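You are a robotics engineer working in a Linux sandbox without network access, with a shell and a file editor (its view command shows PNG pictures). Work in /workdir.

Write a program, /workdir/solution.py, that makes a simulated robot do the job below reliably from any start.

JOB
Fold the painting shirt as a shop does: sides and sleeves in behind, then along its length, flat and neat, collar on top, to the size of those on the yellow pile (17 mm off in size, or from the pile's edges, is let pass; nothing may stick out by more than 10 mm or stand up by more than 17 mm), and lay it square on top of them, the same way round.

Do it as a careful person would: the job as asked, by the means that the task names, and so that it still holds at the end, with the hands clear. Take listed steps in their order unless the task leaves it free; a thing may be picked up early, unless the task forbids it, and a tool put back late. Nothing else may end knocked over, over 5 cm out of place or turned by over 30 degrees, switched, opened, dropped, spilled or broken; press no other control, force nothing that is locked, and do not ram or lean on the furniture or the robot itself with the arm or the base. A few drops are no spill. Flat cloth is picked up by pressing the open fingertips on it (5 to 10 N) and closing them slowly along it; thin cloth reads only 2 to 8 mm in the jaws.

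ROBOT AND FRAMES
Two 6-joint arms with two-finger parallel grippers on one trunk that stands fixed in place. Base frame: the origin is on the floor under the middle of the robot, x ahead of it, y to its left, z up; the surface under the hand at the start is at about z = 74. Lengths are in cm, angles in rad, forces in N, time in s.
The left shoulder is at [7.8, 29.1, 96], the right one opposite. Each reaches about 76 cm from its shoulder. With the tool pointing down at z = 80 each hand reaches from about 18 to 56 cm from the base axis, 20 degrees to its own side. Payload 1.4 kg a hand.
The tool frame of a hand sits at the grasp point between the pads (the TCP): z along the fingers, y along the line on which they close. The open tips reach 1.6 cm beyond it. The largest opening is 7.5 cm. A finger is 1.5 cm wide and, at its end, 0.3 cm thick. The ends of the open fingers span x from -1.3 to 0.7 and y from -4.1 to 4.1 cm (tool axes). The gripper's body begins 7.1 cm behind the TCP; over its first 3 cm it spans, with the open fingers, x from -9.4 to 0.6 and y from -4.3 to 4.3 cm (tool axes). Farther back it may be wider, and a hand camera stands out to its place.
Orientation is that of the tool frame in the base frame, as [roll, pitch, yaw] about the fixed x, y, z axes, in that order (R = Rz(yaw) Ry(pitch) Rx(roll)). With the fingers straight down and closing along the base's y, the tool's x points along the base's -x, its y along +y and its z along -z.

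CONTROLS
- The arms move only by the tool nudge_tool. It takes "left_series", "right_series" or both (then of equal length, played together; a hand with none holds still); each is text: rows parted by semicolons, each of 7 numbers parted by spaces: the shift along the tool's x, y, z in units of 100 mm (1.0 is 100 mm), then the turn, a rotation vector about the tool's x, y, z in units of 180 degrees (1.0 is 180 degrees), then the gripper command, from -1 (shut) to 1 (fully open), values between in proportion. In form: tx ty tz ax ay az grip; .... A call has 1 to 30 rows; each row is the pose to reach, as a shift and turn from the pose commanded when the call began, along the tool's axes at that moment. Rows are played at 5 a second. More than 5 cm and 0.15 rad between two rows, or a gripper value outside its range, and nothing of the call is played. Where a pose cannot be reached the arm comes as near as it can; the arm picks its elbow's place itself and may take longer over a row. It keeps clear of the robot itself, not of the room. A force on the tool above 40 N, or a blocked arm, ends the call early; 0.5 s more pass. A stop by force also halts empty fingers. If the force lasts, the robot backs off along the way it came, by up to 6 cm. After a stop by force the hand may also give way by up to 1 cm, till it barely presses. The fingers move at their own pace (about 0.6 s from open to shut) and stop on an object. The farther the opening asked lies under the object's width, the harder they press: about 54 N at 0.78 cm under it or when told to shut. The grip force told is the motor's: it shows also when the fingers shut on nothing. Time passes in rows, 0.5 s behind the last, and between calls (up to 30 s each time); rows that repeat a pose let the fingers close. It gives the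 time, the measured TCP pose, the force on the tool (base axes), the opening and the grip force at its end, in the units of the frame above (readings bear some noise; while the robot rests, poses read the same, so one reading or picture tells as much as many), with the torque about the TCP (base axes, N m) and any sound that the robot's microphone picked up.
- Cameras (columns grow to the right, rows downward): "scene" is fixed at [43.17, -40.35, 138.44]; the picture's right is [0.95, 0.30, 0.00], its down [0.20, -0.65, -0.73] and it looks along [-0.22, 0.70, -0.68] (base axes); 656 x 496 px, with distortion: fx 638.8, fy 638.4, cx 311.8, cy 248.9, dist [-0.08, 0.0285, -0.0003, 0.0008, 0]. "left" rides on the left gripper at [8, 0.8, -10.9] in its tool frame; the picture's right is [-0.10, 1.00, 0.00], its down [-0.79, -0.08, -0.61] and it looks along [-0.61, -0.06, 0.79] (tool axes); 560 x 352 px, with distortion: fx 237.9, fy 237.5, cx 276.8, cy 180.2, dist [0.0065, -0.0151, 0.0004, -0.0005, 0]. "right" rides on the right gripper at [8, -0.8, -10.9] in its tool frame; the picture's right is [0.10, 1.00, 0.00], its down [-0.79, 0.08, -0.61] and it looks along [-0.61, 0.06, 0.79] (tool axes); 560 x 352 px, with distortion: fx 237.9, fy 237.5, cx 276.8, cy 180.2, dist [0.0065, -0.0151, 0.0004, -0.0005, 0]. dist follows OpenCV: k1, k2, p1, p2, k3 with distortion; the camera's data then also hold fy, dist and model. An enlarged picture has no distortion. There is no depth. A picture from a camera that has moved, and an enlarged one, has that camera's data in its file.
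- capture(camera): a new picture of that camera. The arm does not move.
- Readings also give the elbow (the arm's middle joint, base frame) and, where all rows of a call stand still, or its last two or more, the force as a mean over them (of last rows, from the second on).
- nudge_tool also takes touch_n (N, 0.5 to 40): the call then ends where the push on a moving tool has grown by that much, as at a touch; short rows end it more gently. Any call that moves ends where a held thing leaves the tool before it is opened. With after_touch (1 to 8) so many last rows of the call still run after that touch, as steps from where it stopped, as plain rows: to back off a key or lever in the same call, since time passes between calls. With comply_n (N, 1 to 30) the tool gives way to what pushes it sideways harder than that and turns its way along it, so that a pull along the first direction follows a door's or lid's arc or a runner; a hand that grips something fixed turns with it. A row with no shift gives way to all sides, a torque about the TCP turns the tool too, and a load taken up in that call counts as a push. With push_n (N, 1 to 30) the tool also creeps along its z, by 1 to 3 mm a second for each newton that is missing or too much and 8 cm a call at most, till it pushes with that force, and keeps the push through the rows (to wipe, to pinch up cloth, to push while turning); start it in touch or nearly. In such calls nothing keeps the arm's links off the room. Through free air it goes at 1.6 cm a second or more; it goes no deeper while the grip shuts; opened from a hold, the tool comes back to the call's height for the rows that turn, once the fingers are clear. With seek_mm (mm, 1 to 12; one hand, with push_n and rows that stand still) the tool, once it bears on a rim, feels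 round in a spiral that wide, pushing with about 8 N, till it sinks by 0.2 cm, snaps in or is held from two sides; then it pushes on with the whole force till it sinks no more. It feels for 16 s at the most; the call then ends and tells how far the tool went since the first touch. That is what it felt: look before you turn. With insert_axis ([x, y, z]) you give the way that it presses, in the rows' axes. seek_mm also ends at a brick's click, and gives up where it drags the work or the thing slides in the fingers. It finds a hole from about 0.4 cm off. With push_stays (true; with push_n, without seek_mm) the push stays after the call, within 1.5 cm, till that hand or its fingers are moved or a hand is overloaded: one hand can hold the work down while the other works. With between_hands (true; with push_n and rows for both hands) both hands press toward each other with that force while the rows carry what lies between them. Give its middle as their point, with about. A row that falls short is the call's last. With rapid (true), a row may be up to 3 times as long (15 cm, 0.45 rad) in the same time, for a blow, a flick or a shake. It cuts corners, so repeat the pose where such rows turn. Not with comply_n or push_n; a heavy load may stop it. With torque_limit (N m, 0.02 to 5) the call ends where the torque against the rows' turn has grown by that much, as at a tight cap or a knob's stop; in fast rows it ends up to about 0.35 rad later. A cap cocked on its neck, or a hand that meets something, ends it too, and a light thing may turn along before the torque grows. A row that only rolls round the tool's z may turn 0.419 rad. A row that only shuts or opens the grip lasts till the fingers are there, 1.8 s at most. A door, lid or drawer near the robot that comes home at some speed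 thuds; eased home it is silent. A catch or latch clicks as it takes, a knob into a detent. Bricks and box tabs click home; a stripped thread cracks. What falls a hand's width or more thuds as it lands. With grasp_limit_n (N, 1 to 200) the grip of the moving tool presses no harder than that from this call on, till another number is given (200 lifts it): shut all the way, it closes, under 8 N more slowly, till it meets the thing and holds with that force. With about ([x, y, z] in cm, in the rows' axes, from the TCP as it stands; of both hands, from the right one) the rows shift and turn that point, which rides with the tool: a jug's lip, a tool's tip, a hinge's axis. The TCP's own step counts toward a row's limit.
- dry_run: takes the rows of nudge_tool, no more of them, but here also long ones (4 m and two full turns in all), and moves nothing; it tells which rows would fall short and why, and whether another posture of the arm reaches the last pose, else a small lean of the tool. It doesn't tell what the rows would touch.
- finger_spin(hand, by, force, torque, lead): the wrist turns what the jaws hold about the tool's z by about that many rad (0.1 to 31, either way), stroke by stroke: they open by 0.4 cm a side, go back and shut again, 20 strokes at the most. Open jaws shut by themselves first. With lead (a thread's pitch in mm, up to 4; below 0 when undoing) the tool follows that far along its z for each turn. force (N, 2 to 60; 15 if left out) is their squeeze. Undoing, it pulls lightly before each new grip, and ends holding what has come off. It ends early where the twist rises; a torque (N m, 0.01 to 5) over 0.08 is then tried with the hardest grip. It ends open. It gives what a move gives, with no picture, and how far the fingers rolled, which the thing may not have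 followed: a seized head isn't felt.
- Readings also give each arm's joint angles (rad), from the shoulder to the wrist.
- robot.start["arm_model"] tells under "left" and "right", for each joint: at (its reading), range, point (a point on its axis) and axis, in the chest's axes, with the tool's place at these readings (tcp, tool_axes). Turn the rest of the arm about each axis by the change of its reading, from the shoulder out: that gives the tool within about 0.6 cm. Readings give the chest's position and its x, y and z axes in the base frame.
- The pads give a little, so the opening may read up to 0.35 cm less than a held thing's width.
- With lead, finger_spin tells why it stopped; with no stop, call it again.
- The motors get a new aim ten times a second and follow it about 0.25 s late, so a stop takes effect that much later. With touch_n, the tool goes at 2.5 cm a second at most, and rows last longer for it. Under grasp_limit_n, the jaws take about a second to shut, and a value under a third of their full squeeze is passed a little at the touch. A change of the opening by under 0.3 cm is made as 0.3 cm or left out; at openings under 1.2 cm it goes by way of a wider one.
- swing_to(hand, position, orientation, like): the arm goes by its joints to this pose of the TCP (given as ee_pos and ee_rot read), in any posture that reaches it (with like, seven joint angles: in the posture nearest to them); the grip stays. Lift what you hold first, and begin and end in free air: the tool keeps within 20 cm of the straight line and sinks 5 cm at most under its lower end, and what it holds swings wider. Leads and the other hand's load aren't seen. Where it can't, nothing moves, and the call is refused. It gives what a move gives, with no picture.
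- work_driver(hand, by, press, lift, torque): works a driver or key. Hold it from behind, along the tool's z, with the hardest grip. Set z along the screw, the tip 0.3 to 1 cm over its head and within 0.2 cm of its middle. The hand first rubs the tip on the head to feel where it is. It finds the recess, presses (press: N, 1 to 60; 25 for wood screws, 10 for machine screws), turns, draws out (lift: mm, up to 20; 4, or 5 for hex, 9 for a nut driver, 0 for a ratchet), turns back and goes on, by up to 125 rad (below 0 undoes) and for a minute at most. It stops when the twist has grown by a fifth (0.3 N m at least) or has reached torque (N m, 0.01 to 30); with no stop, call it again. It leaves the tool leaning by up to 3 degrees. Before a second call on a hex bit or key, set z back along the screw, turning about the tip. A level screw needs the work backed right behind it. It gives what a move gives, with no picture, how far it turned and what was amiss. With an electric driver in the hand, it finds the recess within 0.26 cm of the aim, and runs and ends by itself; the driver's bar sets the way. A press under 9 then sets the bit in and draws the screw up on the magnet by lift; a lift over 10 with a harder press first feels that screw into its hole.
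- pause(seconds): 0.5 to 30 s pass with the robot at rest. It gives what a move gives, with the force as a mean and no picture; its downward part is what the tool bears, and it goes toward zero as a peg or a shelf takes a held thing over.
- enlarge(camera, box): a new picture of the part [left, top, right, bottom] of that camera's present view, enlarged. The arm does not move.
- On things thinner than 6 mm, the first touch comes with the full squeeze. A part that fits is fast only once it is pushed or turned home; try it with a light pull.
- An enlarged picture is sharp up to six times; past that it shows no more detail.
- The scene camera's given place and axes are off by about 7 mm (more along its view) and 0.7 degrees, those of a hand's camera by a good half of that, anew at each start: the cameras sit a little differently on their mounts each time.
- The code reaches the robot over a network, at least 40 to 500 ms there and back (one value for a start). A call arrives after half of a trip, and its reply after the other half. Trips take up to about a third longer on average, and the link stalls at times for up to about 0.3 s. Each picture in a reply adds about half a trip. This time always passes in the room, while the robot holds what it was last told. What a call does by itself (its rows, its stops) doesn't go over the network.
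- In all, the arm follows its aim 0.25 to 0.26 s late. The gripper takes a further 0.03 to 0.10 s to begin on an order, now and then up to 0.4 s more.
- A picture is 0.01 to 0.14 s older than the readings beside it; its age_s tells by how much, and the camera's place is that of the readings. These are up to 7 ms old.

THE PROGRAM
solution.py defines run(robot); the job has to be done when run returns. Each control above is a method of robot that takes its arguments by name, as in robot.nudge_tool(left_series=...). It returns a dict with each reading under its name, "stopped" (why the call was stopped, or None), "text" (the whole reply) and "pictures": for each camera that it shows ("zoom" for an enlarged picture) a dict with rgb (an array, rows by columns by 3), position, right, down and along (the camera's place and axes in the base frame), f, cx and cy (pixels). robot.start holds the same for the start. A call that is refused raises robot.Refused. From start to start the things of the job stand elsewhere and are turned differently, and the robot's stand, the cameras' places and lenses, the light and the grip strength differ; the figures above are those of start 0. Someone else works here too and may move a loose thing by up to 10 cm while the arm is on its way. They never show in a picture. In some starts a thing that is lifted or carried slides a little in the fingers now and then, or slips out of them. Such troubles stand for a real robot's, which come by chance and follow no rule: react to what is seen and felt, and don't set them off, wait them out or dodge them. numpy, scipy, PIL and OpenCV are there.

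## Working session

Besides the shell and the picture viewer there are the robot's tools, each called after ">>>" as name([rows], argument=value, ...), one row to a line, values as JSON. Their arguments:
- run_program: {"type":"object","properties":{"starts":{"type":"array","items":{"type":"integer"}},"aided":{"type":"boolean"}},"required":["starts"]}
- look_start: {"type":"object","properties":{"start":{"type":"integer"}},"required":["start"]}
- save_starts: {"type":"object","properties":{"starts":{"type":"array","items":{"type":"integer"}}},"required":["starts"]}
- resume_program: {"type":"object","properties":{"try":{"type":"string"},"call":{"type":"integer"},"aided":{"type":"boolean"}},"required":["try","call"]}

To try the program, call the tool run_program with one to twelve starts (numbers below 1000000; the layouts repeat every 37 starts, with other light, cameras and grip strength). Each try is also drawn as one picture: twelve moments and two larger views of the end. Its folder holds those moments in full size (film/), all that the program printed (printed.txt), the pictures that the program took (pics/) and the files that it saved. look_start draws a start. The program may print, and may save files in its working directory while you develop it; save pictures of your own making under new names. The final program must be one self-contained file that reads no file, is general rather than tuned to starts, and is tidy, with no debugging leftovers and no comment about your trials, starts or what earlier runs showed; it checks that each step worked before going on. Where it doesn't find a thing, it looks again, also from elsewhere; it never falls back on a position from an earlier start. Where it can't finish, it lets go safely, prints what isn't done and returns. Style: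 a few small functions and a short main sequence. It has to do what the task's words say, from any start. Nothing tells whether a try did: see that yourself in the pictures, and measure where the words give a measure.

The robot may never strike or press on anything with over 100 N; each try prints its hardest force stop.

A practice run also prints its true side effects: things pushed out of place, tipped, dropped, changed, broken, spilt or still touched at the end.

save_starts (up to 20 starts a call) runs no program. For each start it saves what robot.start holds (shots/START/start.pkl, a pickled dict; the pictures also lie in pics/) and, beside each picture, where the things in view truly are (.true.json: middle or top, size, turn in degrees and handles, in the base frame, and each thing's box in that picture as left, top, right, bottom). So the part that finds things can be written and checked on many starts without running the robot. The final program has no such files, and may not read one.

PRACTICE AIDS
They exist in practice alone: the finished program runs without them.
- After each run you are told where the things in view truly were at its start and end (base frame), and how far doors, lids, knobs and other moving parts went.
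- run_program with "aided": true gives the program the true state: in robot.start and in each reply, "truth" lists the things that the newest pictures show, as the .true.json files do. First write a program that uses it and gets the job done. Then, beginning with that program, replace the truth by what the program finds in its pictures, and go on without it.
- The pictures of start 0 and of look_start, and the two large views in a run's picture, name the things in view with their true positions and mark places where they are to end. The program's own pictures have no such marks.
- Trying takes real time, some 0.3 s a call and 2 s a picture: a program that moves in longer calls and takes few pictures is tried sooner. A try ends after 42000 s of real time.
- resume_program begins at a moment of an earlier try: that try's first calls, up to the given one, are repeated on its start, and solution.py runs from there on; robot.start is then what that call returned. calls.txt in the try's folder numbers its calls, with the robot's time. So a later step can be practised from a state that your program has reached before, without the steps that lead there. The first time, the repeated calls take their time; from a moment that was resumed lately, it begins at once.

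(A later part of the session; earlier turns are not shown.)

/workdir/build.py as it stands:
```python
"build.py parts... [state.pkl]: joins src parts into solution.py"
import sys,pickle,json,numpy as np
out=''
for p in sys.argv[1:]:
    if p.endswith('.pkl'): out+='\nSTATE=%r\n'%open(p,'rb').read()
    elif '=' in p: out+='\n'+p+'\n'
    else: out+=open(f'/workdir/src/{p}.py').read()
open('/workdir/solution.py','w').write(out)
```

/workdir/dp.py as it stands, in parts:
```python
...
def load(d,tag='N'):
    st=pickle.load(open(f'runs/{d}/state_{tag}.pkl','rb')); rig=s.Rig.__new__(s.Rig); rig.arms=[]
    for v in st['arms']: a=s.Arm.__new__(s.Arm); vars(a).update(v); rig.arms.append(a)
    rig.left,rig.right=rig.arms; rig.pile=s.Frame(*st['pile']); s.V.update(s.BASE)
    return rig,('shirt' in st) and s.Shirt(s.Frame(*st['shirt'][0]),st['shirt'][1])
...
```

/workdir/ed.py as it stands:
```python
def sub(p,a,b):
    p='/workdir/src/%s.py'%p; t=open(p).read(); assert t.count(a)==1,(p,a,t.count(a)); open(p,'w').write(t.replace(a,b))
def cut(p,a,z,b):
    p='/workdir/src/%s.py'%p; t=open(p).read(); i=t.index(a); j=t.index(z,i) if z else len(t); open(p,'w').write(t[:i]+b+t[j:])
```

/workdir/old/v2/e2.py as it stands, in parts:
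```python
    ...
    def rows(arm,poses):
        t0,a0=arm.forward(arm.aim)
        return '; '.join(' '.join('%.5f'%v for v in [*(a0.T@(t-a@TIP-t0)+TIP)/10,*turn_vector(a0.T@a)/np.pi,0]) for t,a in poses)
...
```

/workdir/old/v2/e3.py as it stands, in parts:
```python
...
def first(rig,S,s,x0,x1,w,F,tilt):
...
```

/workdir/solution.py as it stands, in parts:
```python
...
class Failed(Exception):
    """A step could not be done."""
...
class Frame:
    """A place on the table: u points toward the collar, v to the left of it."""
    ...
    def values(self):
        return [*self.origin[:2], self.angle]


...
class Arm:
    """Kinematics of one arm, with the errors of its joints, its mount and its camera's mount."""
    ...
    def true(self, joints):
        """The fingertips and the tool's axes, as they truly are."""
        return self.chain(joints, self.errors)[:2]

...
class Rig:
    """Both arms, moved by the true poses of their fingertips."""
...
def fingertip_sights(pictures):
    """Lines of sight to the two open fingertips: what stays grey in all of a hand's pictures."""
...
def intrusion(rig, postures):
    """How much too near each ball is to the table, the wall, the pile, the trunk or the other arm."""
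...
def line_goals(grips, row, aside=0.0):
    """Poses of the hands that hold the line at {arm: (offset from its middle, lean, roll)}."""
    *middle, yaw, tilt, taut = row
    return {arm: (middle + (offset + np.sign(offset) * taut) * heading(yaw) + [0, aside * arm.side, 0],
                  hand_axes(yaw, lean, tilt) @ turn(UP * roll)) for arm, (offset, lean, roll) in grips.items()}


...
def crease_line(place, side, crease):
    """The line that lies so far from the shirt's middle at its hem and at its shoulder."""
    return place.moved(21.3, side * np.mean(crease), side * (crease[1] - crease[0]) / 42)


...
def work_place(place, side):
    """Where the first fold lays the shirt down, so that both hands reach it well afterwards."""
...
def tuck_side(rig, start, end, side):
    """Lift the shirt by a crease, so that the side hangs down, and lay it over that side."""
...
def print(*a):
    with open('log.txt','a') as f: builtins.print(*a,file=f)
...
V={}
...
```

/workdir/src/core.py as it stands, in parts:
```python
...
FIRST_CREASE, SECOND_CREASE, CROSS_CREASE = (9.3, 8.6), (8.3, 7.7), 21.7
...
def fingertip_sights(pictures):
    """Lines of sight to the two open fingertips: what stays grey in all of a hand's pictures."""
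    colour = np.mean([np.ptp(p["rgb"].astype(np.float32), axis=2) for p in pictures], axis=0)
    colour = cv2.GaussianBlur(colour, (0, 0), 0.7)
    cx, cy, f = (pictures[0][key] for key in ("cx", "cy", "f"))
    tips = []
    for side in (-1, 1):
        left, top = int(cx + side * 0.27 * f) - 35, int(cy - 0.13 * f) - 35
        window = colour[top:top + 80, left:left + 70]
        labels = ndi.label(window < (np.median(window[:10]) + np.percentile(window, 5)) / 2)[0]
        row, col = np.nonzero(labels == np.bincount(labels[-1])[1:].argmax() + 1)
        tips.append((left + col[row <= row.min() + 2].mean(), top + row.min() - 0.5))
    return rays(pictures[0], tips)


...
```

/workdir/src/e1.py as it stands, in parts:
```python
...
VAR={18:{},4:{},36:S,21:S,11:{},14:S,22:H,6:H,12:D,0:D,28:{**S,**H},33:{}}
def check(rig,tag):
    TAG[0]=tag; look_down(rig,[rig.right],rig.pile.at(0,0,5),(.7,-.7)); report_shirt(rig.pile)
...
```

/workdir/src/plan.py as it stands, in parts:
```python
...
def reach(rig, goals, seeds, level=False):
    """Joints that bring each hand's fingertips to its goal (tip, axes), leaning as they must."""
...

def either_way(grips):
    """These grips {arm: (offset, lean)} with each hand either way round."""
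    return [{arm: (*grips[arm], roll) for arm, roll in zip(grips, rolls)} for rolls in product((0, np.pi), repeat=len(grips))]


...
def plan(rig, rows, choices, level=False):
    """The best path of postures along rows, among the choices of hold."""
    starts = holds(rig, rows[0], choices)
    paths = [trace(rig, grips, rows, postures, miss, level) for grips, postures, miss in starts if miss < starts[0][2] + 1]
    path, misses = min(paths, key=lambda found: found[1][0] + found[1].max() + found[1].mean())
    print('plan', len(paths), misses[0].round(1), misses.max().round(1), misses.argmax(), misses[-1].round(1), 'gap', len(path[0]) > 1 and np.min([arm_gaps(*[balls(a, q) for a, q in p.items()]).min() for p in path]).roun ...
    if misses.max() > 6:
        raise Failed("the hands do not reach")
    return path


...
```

View /workdir/runs/028_start152/film.png

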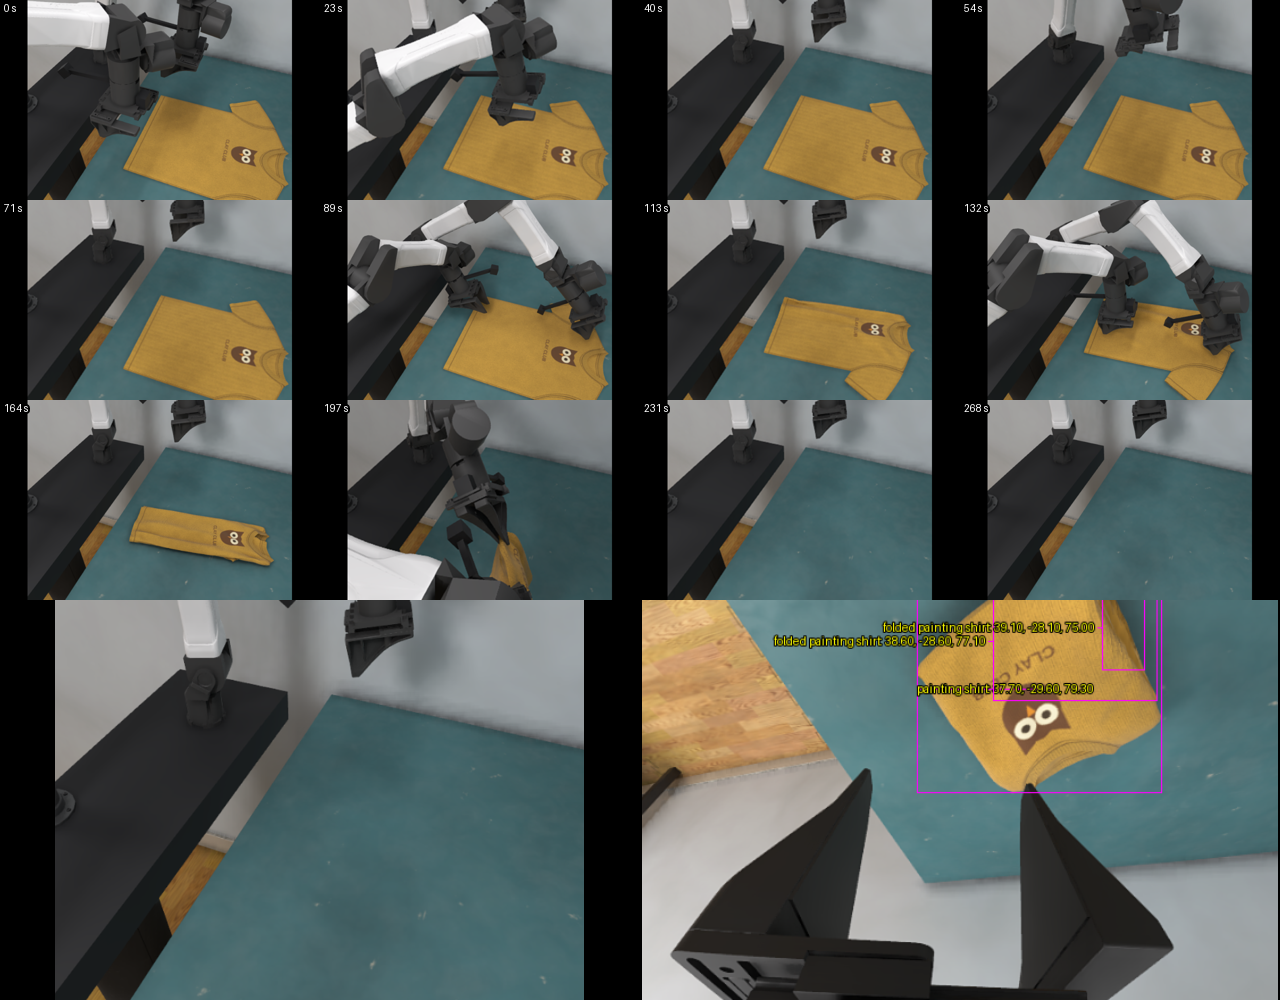

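```bash
cd /workdir && cat mock.py; ls runs/028_start152/pics | head -50 | tr '\n' ' '; grep -h -E "^(left|right) \[" runs/02[5-8]_*/log.txt | awk -F'[][]' '{split($2,a,","); printf "%s %s %s | ", a[13],a[14],a[15]} NR%8==0{print ""}'; grep -h "^miss" runs/02[5-8]_*/log.txt | awk -F'[][]' '{n=split($2,a,","); printf "%s%s |", a[n-1],a[n]}'
```

```text
"kinematic stand-in: checks that plans exist and rows are legal"
import solution as s, pickle, json, numpy as np, sys, os
class Mock:
    class Refused(Exception): pass
    def __init__(m,i):
        m.start=pickle.load(open(f'/workdir/shots/{i}/start.pkl','rb'))
        m.start['truth']=max((json.load(open(f'/workdir/shots/{i}/pics/000_{c}.true.json'))['things'] for c in ('scene','left','right')),key=len); m.t=0
        if len(m.start['truth'])<3: m.start['truth']+=[dict(name='folded',centre=[38,-46,z],yaw=-90) for z in (75,77)]
        s.TRUTH[0]=m.start['truth']; PILE[0]=s.slabs(m.start['truth'])[0]
    def swing_to(m,**k): m.t+=2; return dict(stopped=None,text='',t=m.t)
    def nudge_tool(m,**k):
        for n,v in k.items():
            if 'series' in n:
                r=np.array([[0]*7]+[[float(x) for x in row.split()] for row in v.split(';')]); R=s.Rotation.from_rotvec(r[:,3:6]*np.pi)
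                assert np.linalg.norm(np.diff(r[:,:3],axis=0),axis=1).max()<.5 and (R[1:]*R[:-1].inv()).magnitude().max()<.15 and abs(r[:,6]).max()<=1 and len(r)<=31
        m.t+=len(r)*.2+.5
        return dict(stopped=None,text='',t=m.t)
PILE=[0]
def take(rig,reply,moved):
    rig.t=reply['t']
    for a in rig.arms:
        a.joints=a.aim; a.force=np.array([0,0,max(0,20*(74.1-a.pose()[0][2]))]); a.width=max(a.opening,.6)
s.Rig.take=take
for k in 'snap keep save report_shirt report_pile'.split(): setattr(s,k,lambda *a,**k:None)
s.View=lambda rig,arm:1; s.check=s.inspect=s.sides=s.eye_point=s.scene_masks=s.disturbed=lambda *a:None
def fs(rig):
    S=s.true_frame(rig.robot.start['truth']); s.park(rig); m=S.at(23,0)
    for a in rig.arms: s.look(rig,a,[a.solve_view(m+[-b,o*a.side,u],m,r) for b,o,u,r in s.OUTLOOKS])
    return S
def fp(rig,shirt):
    s.look_down(rig,[rig.right],PILE[0].origin+4*s.UP,(.7,-.7)); rig.pile=PILE[0]
def ms(rig,e): s.look_down(rig,rig.arms,e.place.at(22,0),(e.place.angle+1.57,)); return e
pp=s.push_pile
def push(rig,goal): pp(rig,goal); PILE[0]=goal
s.find_shirt=fs; s.find_pile=fp; s.measure_shirt=ms; s.push_pile=push
def pr(*a):
    if a[0]=='plan': print('%.1f/%.1f@%d'%a[2:5]+(' g%.0f'%a[7] if a[7] is not False else ''),end=' | ')
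    elif str(a[0]) in ('FAIL','Drawing back:','push to','travel via') or str(a[0]).startswith('Not'): print(*a,end=' | ')
s.print=pr
if __name__=='__main__':
    for i in (map(int,sys.argv[1:]) if len(sys.argv)>1 else s.VAR): print('\n',i,end=' '); s.run(Mock(i))
000_left.json 000_left.png 000_right.json 000_right.png 000_scene.json 000_scene.png 004_left.json 004_left.png 007_left.json 007_left.png 009_left.json 009_left.png 011_left.json 011_left.png 014_left.json 014_left.png 016_left.json 016_left.png 018_left.json 018_left.png 022_right.json 022_right.png 024_right.json 024_right.png 027_right.json 027_right.png 029_right.json 029_right.png 031_right.json 031_right.png 033_right.json 033_right.png 036_right.json 036_right.png 038_right.json 038_right.png 040_right.json 040_right.png 044_right.json 044_right.png 046_right.json 046_right.png 049_scene.json 049_scene.png 051_right.json 051_right.png 053_right.json 053_right.png 056_scene.json 056_scene.png  0.7  0.5  -0.3 |  -0.8  1.0  -0.2 |  -1.0  -0.4  0.2 |  -1.6  0.3  0.6 |  -0.9  0.9  1.6 |  0.2  -1.0  1.3 |  -1.5  0.6  0.8 |  -0.8  0.8  0.6 | 
 0.5  -0.9  -0.3 |  -1.1  -1.1  1.5 |  1.3  -0.4  0.8 |  0.9  1.0  -0.6 |  -0.5  0.3  -0.6 |  1.3  -0.0  0.2 |  0.2  0.3  -0.2 |  -0.3  -0.1  0.6 | 
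 1.3  0.3  -0.6 |  0.4  1.2  -0.2 |  -2.0  0.3  0.9 |  -1.1  0.3  2.0 |  -0.5  0.2  0.1 |  -0.6  -0.1  -1.2 |  0.6  -0.0  0.6 |  -1.6  -0.7  1.8 | 
 0.7  0.5  -0.2 |  -0.9  1.0  -0.3 |  -1.0  1.0  1.7 |  0.2  -1.1  1.1 |  -1.2  0.5  0.5 |  -0.7  0.7  0.4 |  0.6  -0.8  -0.3 |  -0.8  -0.9  1.1 | 
 1.4  -0.5  0.7 |  0.8  1.0  -0.3 |  -0.5  0.3  -0.6 |  1.5  -0.0  -0.0 |  -1.0  -0.0  -0.8 |  1.5  0.8  1.1 |  0.2  0.4  -0.2 |  -0.2  -0.1  0.8 | 
 1.3  0.4  -0.8 |  0.6  1.1  -0.2 |  -2.0  0.2  0.9 |  -1.1  0.1  2.0 |  -0.4  0.2  0.0 |  -0.6  -0.1  -1.2 |  0.7  0.2  0.5 |  -1.6  -0.7  1.6 | 
 0.5  -1.2  -0.7 |  -0.5  0.8  2.1 |  -0.7  0.9  1.2 |  -1.0  -0.8  0.1 |  -1.0  -0.7  1.9 |  -2.3  -0.2  1.4 |  1.0  0.1  -1.0 |  0.9  0.5  -0.4 | 
 -0.5  0.1  -0.1 |  1.6  -0.4  -0.2 |  -0.5  0.4  2.0 |  -1.9  -1.0  1.0 |  0.3  0.6  -0.9 |  0.4  -0.1  0.1 |  -1.6  0.1  1.2 |  -0.5  0.0  1.5 | 
 0.2  0.9  0.6 |  0.3  -0.0  1.3 |  0.4  0.1  -1.1 |  -2.5  0.8  -0.0 |  -1.3  0.9  -2.2 |  -0.8  -0.8  -0.7 |  -0.7  -1.0  0.2 |  -0.6  0.5  -1.3 | 
 0.3  0.1  0.2 |  -0.3  -0.6  0.7 |  -0.9  1.0  0.4 |  -1.9  1.6  4.2 |  1.2  0.1  -0.2 |  -0.0  1.4  1.7 |  0.0  0.1  -0.1 |  0.7  -1.3  0.5 | 
 -0.7  -0.7  0.1 |  -1.0  -1.0  0.4 |  -0.2  -0.1  0.0 |  0.3  1.1  0.6 |  -0.9  1.1  0.4 |  0.0  -0.9  0.7 |  1.5  1.1  -1.5 |  -2.1  1.1  1.0 | 
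 -0.9  0.5  -0.5 |  -1.8  -0.8  1.0 |  -0.4  0.6  1.0 |  0.1  1.0  -1.9 |  -0.7  0.7  0.6 |  -0.8  0.0  0.2 |  -2.4  -0.6  1.0 |  0.2  -0.3  -0.8 | 
 0.3 0.8 | 1.5 0.6 | 0.8 1.2 | 0.4 0.3 | 0.4 0.3 | 0.3 0.3 | 0.1 0.5 | 0.4 0.2 | 0.7 0.4 | 1.3 0.5 | 0.4 0.3 | 0.3 0.4 | 0.3 0.5 | 0.7 0.9 | 0.6 0.3 | 0.6 0.1 | 0.7 0.6 | 0.2 0.5 | 0.7 0.3 | 0.4 0.8 | 0.4 1.1 | 1.2 1.1 | 0.6 0.3 | 0.9 0.7 | 0.4 0.8 | 0.8 0.2 | 1.5 0.7 | 0.2 0.3 | 0.4 0.3 | 1.3 1.4 | 0.4 0.1 | 1.0 0.5 | 0.9 0.9 | 0.4 0.4 | 1.4 0.9 | 0.4 1.7 | 0.2 0.7 | 0.4 1.5 | 0.6 1.7 | 0.5 0.6 | 0.4 0.7 | 0.6 2.3 | 0.3 0.2 | 0.8 0.2 | 0.5 0.5 | 0.2 0.3 | 0.9 0.3 | 0.8 0.7 |
```

```bash
cd /workdir && export OMP_NUM_THREADS=1 && cat > t10.py <<'E'
import solution as s, glob, json, cv2, numpy as np, sys
from PIL import Image
ims=[]
for d in sys.argv[1:]:
  for h in ('left','right'):
    fs=[f for f in sorted(glob.glob(f'runs/{d}/pics/*_{h}.png')) if 0<int(f.split('/')[-1][:3])<=42][:9]
    P=[]
    for f in fs:
        p=json.load(open(f[:-4]+'.json')); p['rgb']=np.array(Image.open(f).convert('RGB')); p.setdefault('f',p.get('fx')); P.append(p)
    t=s.fingertip_sights(P); m=np.mean([p['rgb'] for p in P],0).astype(np.uint8)[...,::-1]
    p=P[0]; x0,y0=int(p['cx'])-110,int(p['cy'])-70
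    im=cv2.resize(m[y0:y0+90,x0:x0+220],None,fx=3,fy=3,interpolation=cv2.INTER_CUBIC)
    for r in t: cv2.circle(im,(int((r[0]*p['f']+p['cx']-x0+.5)*3),int((r[1]*p['f']+p['cy']-y0+.5)*3)),2,(0,0,255),-1)
    print(d,h,t[:,:2].round(3).tolist(), np.linalg.norm(t[0]-t[1]).round(3)); ims.append(im)
cv2.imwrite('pics/T.png',np.vstack([np.hstack(ims[i:i+2]) for i in range(0,len(ims),2)]))
E
python t10.py 028_start152 028_start148 028_start160; for d in runs/0[12]*; do n=${d##*start}; if [ $((n%37)) = 4 ]; then echo $d; grep -E "^right \[|^pile" $d/log.txt | cut -c1-170 | head -3; fi; done
```

```text
028_start152 left [[-0.296, -0.108], [0.254, -0.155]] 0.552
028_start152 right [[-0.335, -0.138], [0.271, -0.079]] 0.609
028_start148 left [[-0.268, -0.091], [0.269, -0.133]] 0.538
028_start148 right [[-0.261, -0.133], [0.285, -0.083]] 0.549
028_start160 left [[-0.252, -0.108], [0.29, -0.15]] 0.544
028_start160 right [[-0.277, -0.15], [0.299, -0.104]] 0.578
runs/017_start4
right [ 0.1  1.3 -1.1  2.   0.1 -0.3] [-0.22  0.02 -0.07] [ 0.1 -0.  -0.1]
runs/019_start4
right [ 0.2  1.2 -1.2  2.2  0.3 -0.4] [-0.27  0.07  0.05] [ 0.1 -0.1 -0.1]
runs/021_start4
right [-0.0, 0.9, -0.7, 0.8, 0.1, -0.3, -0.3, -0.1, -0.4, -0.3, 0.3, -0.0, -1.3, 0.3, 0.8, -0.1, -0.1, -0.1, 0.2, -0.4, -0.5, 0.6, -0.3, 0.7]
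pile P (37.3 -28.9 31) miss 0.09 err (-1.6 0.1 3) (-1.3 0.4 1) lower (0.7 0.2 -2)
pile P (37.7 -28.7 31) miss 0.11 err (-1.3 0.4 2) (-0.8 0.3 1) lower (0.7 0.2 -2)
runs/022_start4
right [-0.3, 0.8, -0.9, 0.9, 0.1, -0.4, -0.3, -0.1, -0.4, -0.4, 0.3, -0.1, -1.3, 0.1, 0.7, -0.5, -0.0, -0.0, 0.1, -0.2, -0.6, 0.5, -0.4, 0.8]
pile P (37.4 -28.9 31) miss 0.17 err (-1.7 0.1 3) (-1.2 0.4 1) lower (0.7 0.2 -2)
pile P (37.7 -28.8 31) miss 0.09 err (-1.4 0.4 2) (-0.9 0.3 1) lower (0.7 0.2 -2)
runs/023_start4
right [-0.1, 0.9, -0.5, 0.8, 0.1, -0.2, -0.3, -0.3, -0.4, -0.4, 0.1, -0.0, -1.3, 0.3, 0.8, -0.2, -0.0, -0.1, 0.5, -0.4, -0.5, 0.7, -0.5, 0.6]
pile P (37.5 -28.9 31) miss 0.15 err (-1.5 0.1 3) (-1.1 0.3 1) lower (0.7 0.2 -2)
pile P (37.7 -28.7 31) miss 0.10 err (-1.3 0.4 2) (-0.8 0.4 1) lower (0.7 0.2 -2)
runs/024_start41
right [-0.3, 0.8, -1.1, 0.9, -0.0, -0.1, -0.4, -0.1, -0.6, -1.0, -0.1, -0.1, -0.6, -0.3, 0.3, -0.2, -0.4, -0.1, -0.3, -0.7, -0.7, 0.5, -0.4, 0.8]
pile P (37.5 -28.9 31) miss 0.27 err (-1.1 0.2 1) lower (0.7 0.2 -2)
pile P (37.6 -28.8 31) miss 0.10 err (-0.9 0.4 1) lower (0.7 0.2 -2)
runs/025_start78
right [-0.1, 0.6, -0.7, 1.0, 0.2, -0.1, -0.3, -0.0, -0.5, -0.5, 0.7, -0.0, -1.1, -1.1, 1.5, -0.6, -0.9, 0.2, 0.1, 0.6, 0.8, 1.6, 1.2, 1.8]
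pile P (37.2 -29.1 31) miss 0.26 err (-1.5 0.3 1) lower (0.8 0.1 -2)
pile P (37.5 -28.8 31) miss 0.14 err (-1.1 0.4 1) lower (0.8 0.1 -2)
runs/026_start78
right [-0.2, 0.9, -0.9, 1.0, 0.0, -0.1, -0.3, 0.0, -0.9, -0.6, 0.3, -0.0, -0.8, -0.9, 1.1, -0.3, -0.7, 0.1, 0.3, -0.4, -0.0, 1.3, 1.1, 1.9]
pile P (37.3 -28.9 32) miss 0.26 err (-1.3 0.4 2) lower (0.8 0.1 -2)
pile P (37.4 -28.6 31) miss 0.15 err (-1.1 0.6 1) lower (0.8 0.1 -2)
runs/027_start115
right [0.0, 0.7, -0.7, 0.9, 0.3, 0.2, -0.5, -0.2, -0.4, -0.8, 0.5, 0.0, -1.0, -0.8, 0.1, 1.0, -0.7, 0.4, 0.4, 0.1, -0.0, 1.4, 0.7, 1.6]
pile P (37.4 -29.1 31) miss 0.18 err (-1.3 0.2 1) lower (0.8 0.1 -2)
pile P (37.7 -28.9 31) miss 0.13 err (-1.0 0.2 1) lower (0.8 0.1 -2)
runs/028_start152
right [-0.1, 1.4, -1.1, 1.0, 0.2, -0.2, -0.3, 0.0, -0.8, -0.1, 0.5, -0.0, -1.9, 1.6, 4.2, 0.1, -0.8, -0.4, 0.0, -0.3, 0.4, 0.7, 0.4, 1.4]
pile P (37.3 -28.9 32) miss 0.32 err (-1.3 0.4 2) lower False
pile P (37.5 -28.7 31) miss 0.21 err (-1.0 0.5 1) lower (0.7 0.2 -2)
```

View /workdir/pics/T.png

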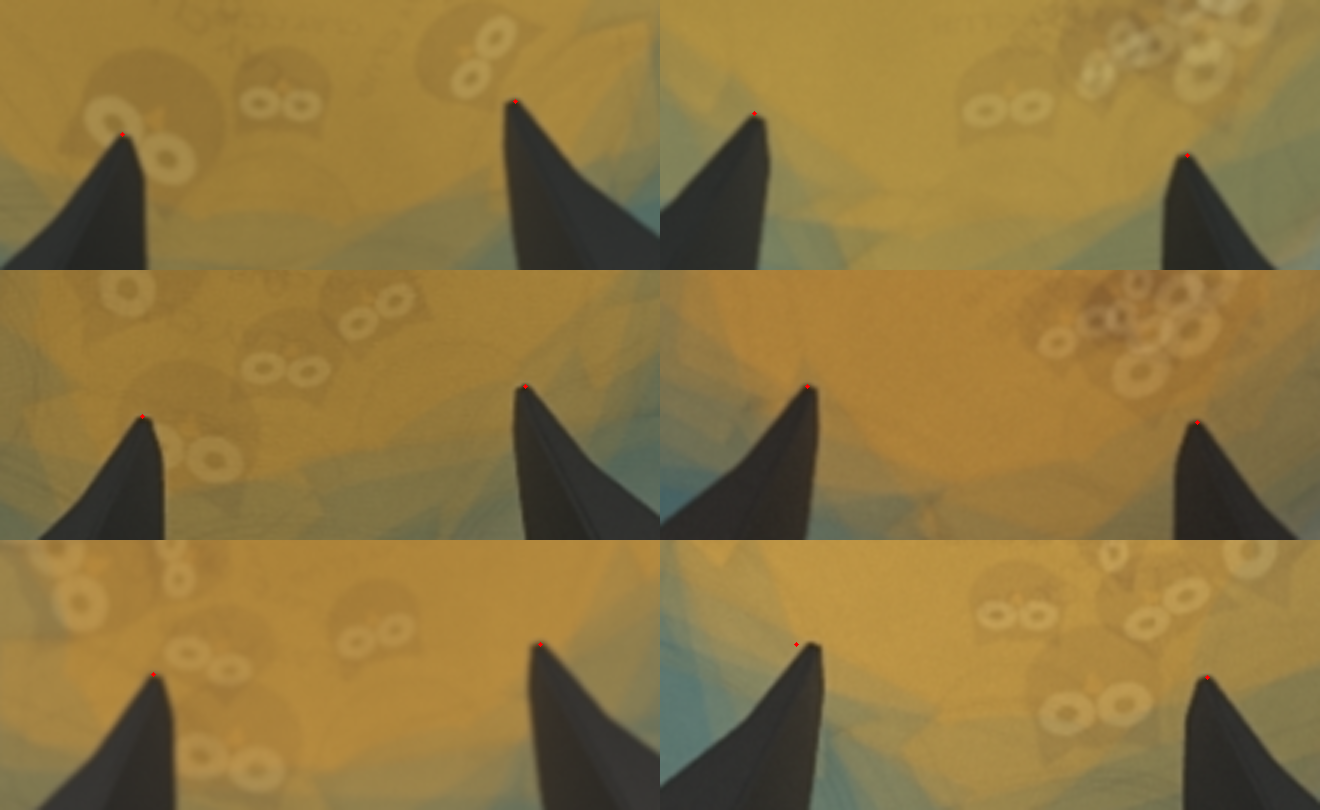

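```bash
cd /workdir && export OMP_NUM_THREADS=1 && cat > t11.py <<'E'
import solution as s, glob, json, cv2, numpy as np, sys
from scipy import ndimage as ndi
from PIL import Image
def tips(pictures,mode):
    if mode==0: colour = np.mean([np.ptp(p["rgb"].astype(np.float32), axis=2) for p in pictures], axis=0)
    else: colour = np.mean([p["rgb"][...,1] for p in pictures], axis=0)
    colour = cv2.GaussianBlur(colour, (0, 0), 0.7)
    cx, cy, f = (pictures[0][key] for key in ("cx", "cy", "f"))
    tips = []
    for side in (-1, 1):
        left, top = int(cx + side * 0.27 * f) - 35, int(cy - 0.13 * f) - 35
        window = colour[top:top + 80, left:left + 70]
        labels = ndi.label(window < (np.median(window[:10]) + np.percentile(window, 5)) / 2)[0]
        row, col = np.nonzero(labels == np.bincount(labels[-1])[1:].argmax() + 1)
        tips.append((left + col[row <= row.min() + 2].mean(), top + row.min() - 0.5))
    return np.array(tips)
ims=[]; D=[]
for d in sorted(glob.glob('runs/02[578]_*')):
  for h in ('left','right'):
    fs=[f for f in sorted(glob.glob(f'{d}/pics/*_{h}.png')) if 0<int(f.split('/')[-1][:3])<=48][:9]
    P=[]
    for f in fs:
        p=json.load(open(f[:-4]+'.json')); p['rgb']=np.array(Image.open(f).convert('RGB')); p.setdefault('f',p.get('fx')); P.append(p)
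    a,b=tips(P,0),tips(P,1); D.append((a-b).ravel())
    if abs(a-b).max()>1.2:
        print(d,h,(a-b).round(1).tolist())
        m=np.mean([p['rgb'] for p in P],0).astype(np.uint8)[...,::-1]
        p=P[0]; x0,y0=int(p['cx'])-110,int(p['cy'])-60
        im=cv2.resize(m[y0:y0+70,x0:x0+220],None,fx=2,fy=2,interpolation=cv2.INTER_CUBIC)
        for t,c in ((a,(0,0,255)),(b,(255,0,0))):
          for r in t: cv2.circle(im,(int((r[0]-x0+.5)*2),int((r[1]-y0+.5)*2)),2,c,-1)
        ims.append(im)
print(np.median(D,0),np.mean(D,0))
ims+=[ims[0]*0]*(-len(ims)%3)
cv2.imwrite('pics/T.png',np.vstack([np.hstack(ims[i:i+3]) for i in range(0,len(ims),3)]))
E
python t11.py; grep -h "^pile" runs/028*/log.txt | grep -v "False" | awk '{print $2,$5,$9,$10,$11}' | grep -E "^(N|L)" | tr '\n' '|'
```

```text
runs/025_start109 left [[-0.3, 0.0], [21.9, -2.0]]
[-0.18585526  0.          0.19230769  0.        ] [-0.18613718  0.23611111  0.52208435  0.16666667]
N -23) (-0.8 -0.3 1)|N -0) (-0.6 0.2 1)|N 31) (-1.2 0.5 1)|N -5) (-1.3 -0.2 -0)|N 19) (-1.0 0.3 1)|N 12) (0.4 -1.0 0)|N 14) (0.5 -0.9 0)|N -17) (-0.4 -0.4 1)|N 13) (-0.6 -0.2 1)|N -24) (-1.2 -1.0 0)|N 15) (-1.2 -0.2 1)|N -6) (-0.1 0.5 1)|N 12) (-0.1 0.5 1)|N 31) (-0.5 -0.6 1)|N 19) (-0.3 -0.7 1)|N -21) (-0.9 0.0 1)|N -0) (-0.8 0.1 2)|N 23) (0.0 0.3 1)|N -1) (-0.0 0.5 2)|N -2) (-0.1 0.1 0)|N 1) (-0.2 0.0 1)|N 27) (-0.6 0.0 1)|N 19) (-0.4 0.1 2)|
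```

View /workdir/pics/T.png

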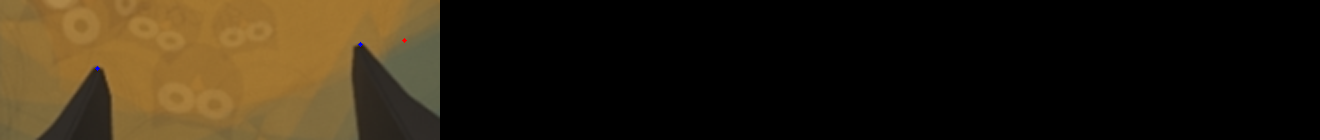

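```bash
cd /workdir && export OMP_NUM_THREADS=1 && cat ed.py && cat > t12.py <<'E'
import solution as s, pickle, numpy as np
st=pickle.load(open('runs/028_start152/state_N.pkl','rb'))
rig=s.Rig.__new__(s.Rig); rig.arms=[]
for d in st['arms']:
    a=s.Arm.__new__(s.Arm); vars(a).update(d); rig.arms.append(a)
rig.left,rig.right=rig.arms; rig.pile=s.Frame(*st['pile']); s.V.update(s.BASE); s.print=print
tr=s.trace
def trace(rig,grips,rows,*a):
    p,m=tr(rig,grips,rows,*a); print({k.name:v for k,v in grips.items()}); print(m.round(1))
    for i in range(5): print(*[q.round(2) for q in p[i].values()], s.intrusion(rig,p[i]).max().round(2), s.intrusion(rig,p[i]).argmax(), *[(a.true(q)[0]-s.line_goals(grips,rows[i])[a][0]).round(1) for a,q in p[i].items()])
    return p,m
s.trace=trace
def pinch(*a): raise s.Failed('ok')
s.pinch=pinch
for x,y,an in ((27.8,14.4,1.8),(27.7,14.4,2.1)):
    P=s.Frame(x,y,np.radians(an)); c=(8.9,8.6)
    try: s.tuck_side(rig,s.crease_line(P,1,c),s.crease_line(s.work_place(P,1),1,c),1)
    except s.Failed as e: print(e)
E
python t12.py
```

```text
def sub(p,a,b):
    p='/workdir/src/%s.py'%p; t=open(p).read(); assert t.count(a)==1,(p,a,t.count(a)); open(p,'w').write(t.replace(a,b))
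def cut(p,a,z,b):
    p='/workdir/src/%s.py'%p; t=open(p).read(); i=t.index(a); j=t.index(z,i) if z else len(t); open(p,'w').write(t[:i]+b+t[j:])
{'left': (16.5, 0, 0), 'right': (-16.5, 0, 3.141592653589793)}
[2.  2.8 6.8 2.2 1.9 1.9 1.9 1.6 1.5 1.3 1.3 1.2 1.2 1.4 1.5 1.5 1.5 1.6
 1.8 2.1 2.2 2.3 2.3 2.3]
[ 0.11  0.99  1.47 -0.19  1.61  0.07] [ 1.3   1.32  0.74  0.83  1.98 -2.02] 0.15 250 [-0.  0.  0.] [ 0.  -0.1 -0. ]
[ 0.07  0.93  1.56 -0.3   1.48  0.23] [ 1.32  1.25  0.82  0.85  2.05 -2.01] 0.15 250 [-0.1  0.   0.1] [ 0.2 -0.1 -0.3]
[ 0.09  0.86  1.63 -0.37  1.47  0.23] [ 1.34  1.22  0.84  0.88  2.16 -1.86] 0.38 240 [-0.4  0.1  0.4] [ 0.8 -0.5 -0.8]
[ 0.16  0.85  1.47 -0.13  1.56  0.15] [ 1.35  0.87  1.48  0.33  2.18 -1.93] 0.15 250 [-0.  0.  0.] [ 0. -0. -0.]
[0.2  0.86 1.27 0.13 1.61 0.2 ] [ 1.24  0.67  1.58  0.44  1.84 -1.99] 0.12 250 [-0.  0.  0.] [-0. -0. -0.]
plan 1 2.0 6.8 2 2.3 gap 1.8
the hands do not reach
{'left': (16.5, 0, 0), 'right': (-16.5, 0, 3.141592653589793)}
[2.  1.9 1.9 1.9 2.  2.1 2.2 1.9 1.6 1.5 1.2 1.2 1.2 1.4 1.5 1.5 1.5 1.6
 1.8 2.  2.1 2.3 2.3 2.3]
[ 0.11  0.99  1.48 -0.19  1.61  0.06] [ 1.3   1.32  0.74  0.84  1.97 -2.02] 0.15 250 [-0.  0.  0.] [ 0.  -0.1 -0. ]
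[ 0.11  0.94  1.48 -0.17  1.6   0.13] [ 1.3   1.06  1.19  0.51  1.95 -2.02] 0.14 250 [-0.  0.  0.] [ 0. -0. -0.]
[ 0.12  0.91  1.42 -0.06  1.58  0.15] [ 1.19  0.97  1.13  0.71  1.58 -2.01] 0.15 250 [-0.  0.  0.] [ 0. -0. -0.]
[ 0.16  0.86  1.42 -0.05  1.57  0.17] [ 1.15  0.87  1.19  0.78  1.49 -1.98] 0.14 250 [-0.  0.  0.] [-0. -0. -0.]
[ 0.17  0.81  1.41 -0.04  1.5   0.2 ] [ 1.16  0.77  1.27  0.81  1.6  -1.95] 0.15 250 [-0.  0.  0.] [-0. -0. -0.]
plan 1 2.0 2.3 23 2.3 gap 2.2
ok
```

```bash
cd /workdir && export OMP_NUM_THREADS=1 && mkdir -p old/v6 && cp src/*.py old/v6/ && python - <<'E'
from ed import *
sub('core','''    """Lines of sight to the two open fingertips: what stays grey in all of a hand's pictures."""
    colour = np.mean([np.ptp(p["rgb"].astype(np.float32), axis=2) for p in pictures], axis=0)
    colour = cv2.GaussianBlur(colour, (0, 0), 0.7)
''','''    """Lines of sight to the two open fingertips: what stays dark in all of a hand's pictures."""
    light = cv2.GaussianBlur(np.mean([p["rgb"][..., 1] for p in pictures], axis=0), (0, 0), 0.7)
''')
sub('core','window = colour[top','window = light[top')
cut('plan','def trace(','def either_way','''def trace(rig, grips, rows, first, level):
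    """Postures and misses along the rows; a row that came out badly is solved again from the next one."""
    steps = [first]
    for row in rows[1:]:
        steps.append(reach(rig, line_goals(grips, row), steps[-1][0], level))
    for i in range(len(rows) - 2, 0, -1):
        if steps[i][1] > steps[i + 1][1] + 0.5:
            again = reach(rig, line_goals(grips, rows[i]), steps[i + 1][0], level)
            steps[i] = min(steps[i], again, key=lambda step: step[1])
    return [postures for postures, _ in steps], np.array([miss for _, miss in steps])


''')
sub('plan','paths = [trace(rig, grips, rows, postures, miss, level) for grips, postures, miss in starts if miss < starts[0][2] + 1]',
 'paths = [trace(rig, grips, rows, first, level) for grips, *first in starts if first[1] < starts[0][2] + 1]')
sub('plan','misses.max() > 6','misses.max() > 8')
cut('e1','BASE=','def check','''BASE=dict(drag=(3.5,2),high=18,low=(4,3.3),sw=4,span=16.5,FIRST_CREASE=(8.9,8.6),SECOND_CREASE=(7.9,7.7))
D=dict(drag=(4.5,2)); E=dict(drag=(3.5,2.8))
VAR={18:{},4:{},21:{},22:{},33:{},11:{},36:D,6:D,14:D,28:E,12:E,3:E}
''')
E
python build.py core plan see job main dbg e1 && python t12.py | head -9 && python mock.py 4 3
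```

```text
{'left': (16.5, 0, 0), 'right': (-16.5, 0, 3.141592653589793)}
[2.  1.8 1.9 2.2 1.9 1.9 1.9 1.6 1.5 1.3 1.3 1.2 1.2 1.4 1.5 1.5 1.5 1.7
 1.8 2.1 2.2 2.4 2.4 2.4]
[ 0.11  0.99  1.47 -0.19  1.61  0.07] [ 1.3   1.32  0.74  0.83  1.98 -2.02] 0.15 250 [-0.  0.  0.] [ 0.  -0.1 -0. ]
[0.11 1.02 1.23 0.15 1.57 0.14] [ 1.26  0.98  1.35  0.34  1.81 -2.02] 0.12 250 [-0.  0.  0.] [ 0. -0. -0.]
[0.12 0.99 1.17 0.22 1.56 0.15] [ 1.26  0.88  1.45  0.31  1.82 -2.02] 0.13 250 [-0.  0.  0.] [-0. -0. -0.]
[ 0.16  0.85  1.47 -0.13  1.56  0.15] [ 1.35  0.87  1.48  0.33  2.18 -1.93] 0.15 250 [-0.  0.  0.] [ 0. -0. -0.]
[0.2  0.86 1.27 0.13 1.61 0.2 ] [ 1.24  0.67  1.58  0.44  1.84 -1.99] 0.12 250 [-0.  0.  0.] [-0. -0. -0.]
plan 1 2.0 2.4 21 2.4 gap 2.2

 4 travel via left [-0.06  0.59  1.35  1.16  1.14  1.7 ] [-0.45 -0.01  1.85  1.18  0.85  1.4 ] | travel via left [-0.06  0.59  1.35  1.16  1.14  1.7 ] [-0.43  0.52  2.08  0.48  0.61  1.7 ] | 1.9/2.3@20 g2 | 1.3/2.3@9 g4 | 0.2/0.3@14 g7 | 0.7/0.7@0 g5 | 0.0/0.0@14 | 
 3 1.1/1.6@6 g4 | 0.9/1.4@9 g5 | push to (38.5 -30.3 8) | 0.0/0.0@0 | 0.2/0.2@0 g8 | 0.6/0.6@0 g5 | 0.0/0.0@14 | push to (37.2 -46.2 -18) | 0.0/0.0@0 | 
```

>>> run_program(starts=[203,189,206,207,218,196,221,191,199,213,197,188], aided=true)

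```text
start 203: the program ran to its end; ended at 291 s after 169 calls; force stops 0; side effects: none; picture: runs/029_start203/film.png
truly, at the start (base frame, cm): painting shirt middle [52.3, 10.9, 74.2], its own corners (two of the hem, then the upper outer ends) [[27.7, 25.4, 74.2], [30.8, -7.8, 74.2], [66.0, -13.2, 74.3], [61.4, 37.0, 74.3]], the middle of its top edge [72.5, 12.7, 74.2], 100% lying open; folded painting shirt middle [45.1, -35.5, 77.1], turned -97.0 degrees; folded painting shirt middle [46.1, -35.8, 75.0], turned -99.0 degrees
truly, at the end (base frame, cm): painting shirt middle [45.1, -34.0, 79.1], its own corners (two of the hem, then the upper outer ends) [[56.8, -31.1, 78.6], [54.8, -38.2, 79.3], [50.0, -29.4, 79.5], [52.0, -34.8, 78.7]], the middle of its top edge [55.7, -35.0, 79.0], 27% lying open; folded painting shirt middle [46.0, -35.4, 77.1], turned -98.0 degrees; folded painting shirt middle [47.0, -35.9, 75.0], turned -99.0 degrees

start 189: the program ran to its end; ended at 208 s after 135 calls; force stops 0; side effects: none; picture: runs/029_start189/film.png
truly, at the start (base frame, cm): painting shirt middle [51.6, 15.1, 74.2], its own corners (two of the hem, then the upper outer ends) [[28.1, 31.3, 74.2], [28.8, -2.0, 74.2], [63.6, -9.9, 74.3], [62.6, 40.6, 74.3]], the middle of its top edge [71.9, 15.5, 74.2], 100% lying open; folded painting shirt middle [38.6, -28.6, 77.1], turned -60.0 degrees; folded painting shirt middle [39.2, -28.1, 75.0], turned -62.0 degrees
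truly, at the end (base frame, cm): painting shirt middle [37.7, -29.4, 79.3], its own corners (two of the hem, then the upper outer ends) [[44.1, -20.3, 78.4], [47.6, -26.1, 78.6], [37.6, -23.8, 79.5], [44.0, -29.4, 79.8]], the middle of its top edge [48.4, -26.8, 78.7], 27% lying open; folded painting shirt middle [38.6, -28.6, 77.1], turned -60.0 degrees; folded painting shirt middle [39.2, -28.1, 75.0], turned -62.0 degrees

start 206: the program ran to its end; ended at 289 s after 167 calls; force stops 0; side effects: none; picture: runs/029_start206/film.png
truly, at the start (base frame, cm): painting shirt middle [50.7, 8.5, 74.2], its own corners (two of the hem, then the upper outer ends) [[23.8, 18.1, 74.2], [33.0, -13.9, 74.2], [68.7, -12.6, 74.3], [54.7, 35.8, 74.2]], the middle of its top edge [70.2, 14.1, 74.2], 100% lying open; folded painting shirt middle [41.0, -35.5, 77.1], turned -60.0 degrees; folded painting shirt middle [41.6, -35.0, 75.0], turned -62.0 degrees
truly, at the end (base frame, cm): painting shirt middle [38.7, -36.4, 79.2], its own corners (two of the hem, then the upper outer ends) [[40.4, -25.5, 78.2], [48.3, -37.2, 78.3], [41.0, -28.8, 80.1], [45.8, -35.8, 79.0]], the middle of its top edge [49.6, -32.4, 78.3], 29% lying open; folded painting shirt middle [40.4, -35.7, 77.1], turned -63.0 degrees; folded painting shirt middle [41.2, -35.4, 75.0], turned -63.0 degrees

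start 207: the program ran to its end; ended at 251 s after 169 calls; force stops 0; side effects: none; picture: runs/029_start207/film.png
truly, at the start (base frame, cm): painting shirt middle [45.9, 0.9, 74.2], its own corners (two of the hem, then the upper outer ends) [[20.2, 13.3, 74.2], [26.0, -19.5, 74.2], [61.5, -22.0, 74.3], [52.9, 27.7, 74.3]], the middle of its top edge [65.9, 4.4, 74.2], 100% lying open; folded painting shirt middle [32.9, -40.6, 77.1], turned -112.0 degrees; folded painting shirt middle [33.8, -40.2, 75.0], turned -115.0 degrees
truly, at the end (base frame, cm): painting shirt middle [31.8, -39.5, 79.3], its own corners (two of the hem, then the upper outer ends) [[42.1, -41.3, 78.6], [37.6, -49.8, 78.6], [36.2, -36.9, 79.4], [33.1, -44.8, 78.9]], the middle of its top edge [42.1, -44.9, 78.3], 28% lying open; folded painting shirt middle [33.6, -40.5, 77.1], turned -115.0 degrees; folded painting shirt middle [34.5, -40.3, 75.0], turned -115.0 degrees

start 218: the program ran to its end; ended at 279 s after 169 calls; force stops 0; side effects: none; picture: runs/029_start218/film.png
truly, at the start (base frame, cm): painting shirt middle [47.6, -4.3, 74.2], its own corners (two of the hem, then the upper outer ends) [[22.2, 8.7, 74.2], [27.2, -24.3, 74.2], [62.8, -27.5, 74.3], [55.1, 22.4, 74.3]], the middle of its top edge [67.7, -1.2, 74.2], 100% lying open; folded painting shirt middle [34.3, -43.5, 77.1], turned -92.0 degrees; folded painting shirt middle [35.3, -43.4, 75.0], turned -94.0 degrees
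truly, at the end (base frame, cm): painting shirt middle [32.7, -42.2, 79.3], its own corners (two of the hem, then the upper outer ends) [[42.9, -37.0, 78.5], [42.1, -47.7, 78.6], [35.6, -36.8, 79.5], [36.6, -47.5, 79.2]], the middle of its top edge [43.9, -43.2, 78.3], 26% lying open; folded painting shirt middle [34.4, -42.9, 77.1], turned -95.0 degrees; folded painting shirt middle [35.5, -43.1, 75.0], turned -95.0 degrees

start 196: the program ran to its end; ended at 272 s after 170 calls; force stops 0; side effects: none; picture: runs/029_start196/film.png
truly, at the start (base frame, cm): painting shirt middle [46.8, 12.1, 74.2], its own corners (two of the hem, then the upper outer ends) [[21.6, 25.5, 74.2], [26.1, -7.5, 74.2], [61.6, -11.4, 74.3], [54.8, 38.6, 74.3]], the middle of its top edge [66.9, 14.8, 74.2], 100% lying open; folded painting shirt middle [49.5, -32.7, 77.1], turned -78.0 degrees; folded painting shirt middle [50.6, -31.5, 75.0], turned -81.0 degrees
truly, at the end (base frame, cm): painting shirt middle [47.0, -32.6, 79.2], its own corners (two of the hem, then the upper outer ends) [[56.1, -27.2, 78.8], [57.3, -35.7, 78.7], [51.6, -27.2, 79.7], [51.7, -35.2, 78.9]], the middle of its top edge [58.4, -31.0, 78.3], 28% lying open; folded painting shirt middle [48.6, -32.3, 77.1], turned -79.0 degrees; folded painting shirt middle [49.8, -31.3, 75.0], turned -81.0 degrees

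start 221: the program ran to its end; ended at 359 s after 169 calls; force stops 0; side effects: none; picture: runs/029_start221/film.png
truly, at the start (base frame, cm): painting shirt middle [50.1, 7.1, 74.2], its own corners (two of the hem, then the upper outer ends) [[28.7, 26.0, 74.2], [25.4, -7.2, 74.2], [59.0, -19.1, 74.3], [63.9, 31.1, 74.3]], the middle of its top edge [70.3, 5.2, 74.2], 100% lying open; folded painting shirt middle [44.0, -39.5, 77.1], turned -64.0 degrees; folded painting shirt middle [44.7, -39.0, 75.0], turned -67.0 degrees
truly, at the end (base frame, cm): painting shirt middle [42.5, -40.0, 79.3], its own corners (two of the hem, then the upper outer ends) [[47.6, -29.2, 78.8], [53.0, -40.9, 78.4], [44.6, -33.0, 79.9], [48.3, -40.4, 78.7]], the middle of its top edge [53.4, -35.8, 78.3], 29% lying open; folded painting shirt middle [43.2, -39.8, 77.1], turned -67.0 degrees; folded painting shirt middle [44.2, -39.4, 75.0], turned -68.0 degrees

start 191: the program ran to its end; ended at 252 s after 166 calls; force stops 0; side effects: none; picture: runs/029_start191/film.png
truly, at the start (base frame, cm): painting shirt middle [46.9, 5.5, 74.2], its own corners (two of the hem, then the upper outer ends) [[24.2, 22.7, 74.2], [23.3, -10.5, 74.2], [57.7, -20.0, 74.3], [59.0, 30.4, 74.3]], the middle of its top edge [67.2, 5.0, 74.2], 100% lying open; folded painting shirt middle [44.1, -38.4, 77.1], turned -95.0 degrees; folded painting shirt middle [45.1, -38.5, 75.0], turned -97.0 degrees
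truly, at the end (base frame, cm): painting shirt middle [43.2, -37.8, 79.3], its own corners (two of the hem, then the upper outer ends) [[53.1, -33.7, 78.6], [51.5, -39.9, 78.8], [48.1, -32.3, 80.1], [48.0, -37.6, 78.7]], the middle of its top edge [54.6, -40.1, 78.3], 28% lying open; folded painting shirt middle [44.9, -38.2, 77.1], turned -96.0 degrees; folded painting shirt middle [46.0, -38.5, 75.0], turned -97.0 degrees

start 199: the program ran to its end; ended at 291 s after 173 calls; force stops 0; side effects: none; picture: runs/029_start199/film.png
truly, at the start (base frame, cm): painting shirt middle [47.1, 0.0, 74.2], its own corners (two of the hem, then the upper outer ends) [[21.2, 11.9, 74.2], [27.6, -20.8, 74.2], [63.2, -22.5, 74.3], [53.5, 27.0, 74.3]], the middle of its top edge [67.0, 3.9, 74.2], 100% lying open; folded painting shirt middle [45.3, -45.6, 77.1], turned -114.0 degrees; folded painting shirt middle [46.2, -45.2, 75.0], turned -117.0 degrees
truly, at the end (base frame, cm): painting shirt middle [45.6, -45.4, 79.3], its own corners (two of the hem, then the upper outer ends) [[54.5, -47.0, 79.1], [52.3, -49.7, 78.7], [50.5, -42.5, 79.4], [48.7, -52.6, 79.4]], the middle of its top edge [56.0, -51.2, 78.3], 27% lying open; folded painting shirt middle [47.1, -46.0, 77.1], turned -115.0 degrees; folded painting shirt middle [48.0, -45.8, 75.0], turned -116.0 degrees

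start 213: the program ran to its end; ended at 265 s after 163 calls; force stops 0; side effects: none; picture: runs/029_start213/film.png
truly, at the start (base frame, cm): painting shirt middle [43.6, 4.6, 74.2], its own corners (two of the hem, then the upper outer ends) [[23.1, 24.5, 74.2], [18.3, -8.5, 74.2], [51.2, -22.0, 74.3], [58.6, 27.9, 74.3]], the middle of its top edge [63.7, 1.6, 74.2], 100% lying open; folded painting shirt middle [37.7, -42.9, 77.1], turned -68.0 degrees; folded painting shirt middle [38.5, -42.1, 75.0], turned -71.0 degrees
truly, at the end (base frame, cm): painting shirt middle [35.4, -43.0, 79.3], its own corners (two of the hem, then the upper outer ends) [[43.2, -37.1, 78.6], [46.6, -44.8, 78.5], [35.8, -36.3, 79.6], [42.6, -43.7, 79.1]], the middle of its top edge [46.4, -39.8, 78.3], 27% lying open; folded painting shirt middle [36.9, -42.8, 77.1], turned -72.0 degrees; folded painting shirt middle [38.0, -42.1, 75.0], turned -72.0 degrees

start 197: the program ran to its end; ended at 300 s after 167 calls; force stops 0; side effects: none; picture: runs/029_start197/film.png
truly, at the start (base frame, cm): painting shirt middle [42.5, 4.7, 74.2], its own corners (two of the hem, then the upper outer ends) [[19.5, 21.5, 74.2], [19.2, -11.8, 74.2], [53.8, -20.6, 74.3], [54.2, 29.8, 74.3]], the middle of its top edge [62.8, 4.6, 74.2], 100% lying open; folded painting shirt middle [42.4, -41.3, 77.1], turned -108.0 degrees; folded painting shirt middle [43.4, -41.1, 75.0], turned -110.0 degrees
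truly, at the end (base frame, cm): painting shirt middle [41.9, -39.9, 79.3], its own corners (two of the hem, then the upper outer ends) [[52.7, -39.6, 78.6], [47.6, -47.3, 78.5], [46.3, -35.6, 79.4], [44.7, -43.9, 79.1]], the middle of its top edge [52.7, -44.3, 78.3], 28% lying open; folded painting shirt middle [43.5, -41.2, 77.1], turned -109.0 degrees; folded painting shirt middle [44.5, -41.3, 75.0], turned -110.0 degrees

start 188: the program ran to its end; ended at 276 s after 169 calls; force stops 0; side effects: none; picture: runs/029_start188/film.png
truly, at the start (base frame, cm): painting shirt middle [43.5, -10.2, 74.2], its own corners (two of the hem, then the upper outer ends) [[19.5, 5.2, 74.2], [21.3, -28.1, 74.2], [56.4, -34.7, 74.3], [53.6, 15.7, 74.3]], the middle of its top edge [63.8, -9.0, 74.2], 100% lying open; folded painting shirt middle [36.2, -46.3, 77.1], turned -106.0 degrees; folded painting shirt middle [37.2, -46.2, 75.0], turned -108.0 degrees
truly, at the end (base frame, cm): painting shirt middle [35.4, -44.5, 79.3], its own corners (two of the hem, then the upper outer ends) [[47.1, -43.5, 78.8], [42.8, -51.5, 78.5], [39.4, -39.6, 79.7], [38.0, -51.6, 80.2]], the middle of its top edge [46.6, -46.9, 78.4], 26% lying open; folded painting shirt middle [37.0, -45.9, 77.1], turned -107.0 degrees; folded painting shirt middle [37.9, -46.0, 75.0], turned -108.0 degrees
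```

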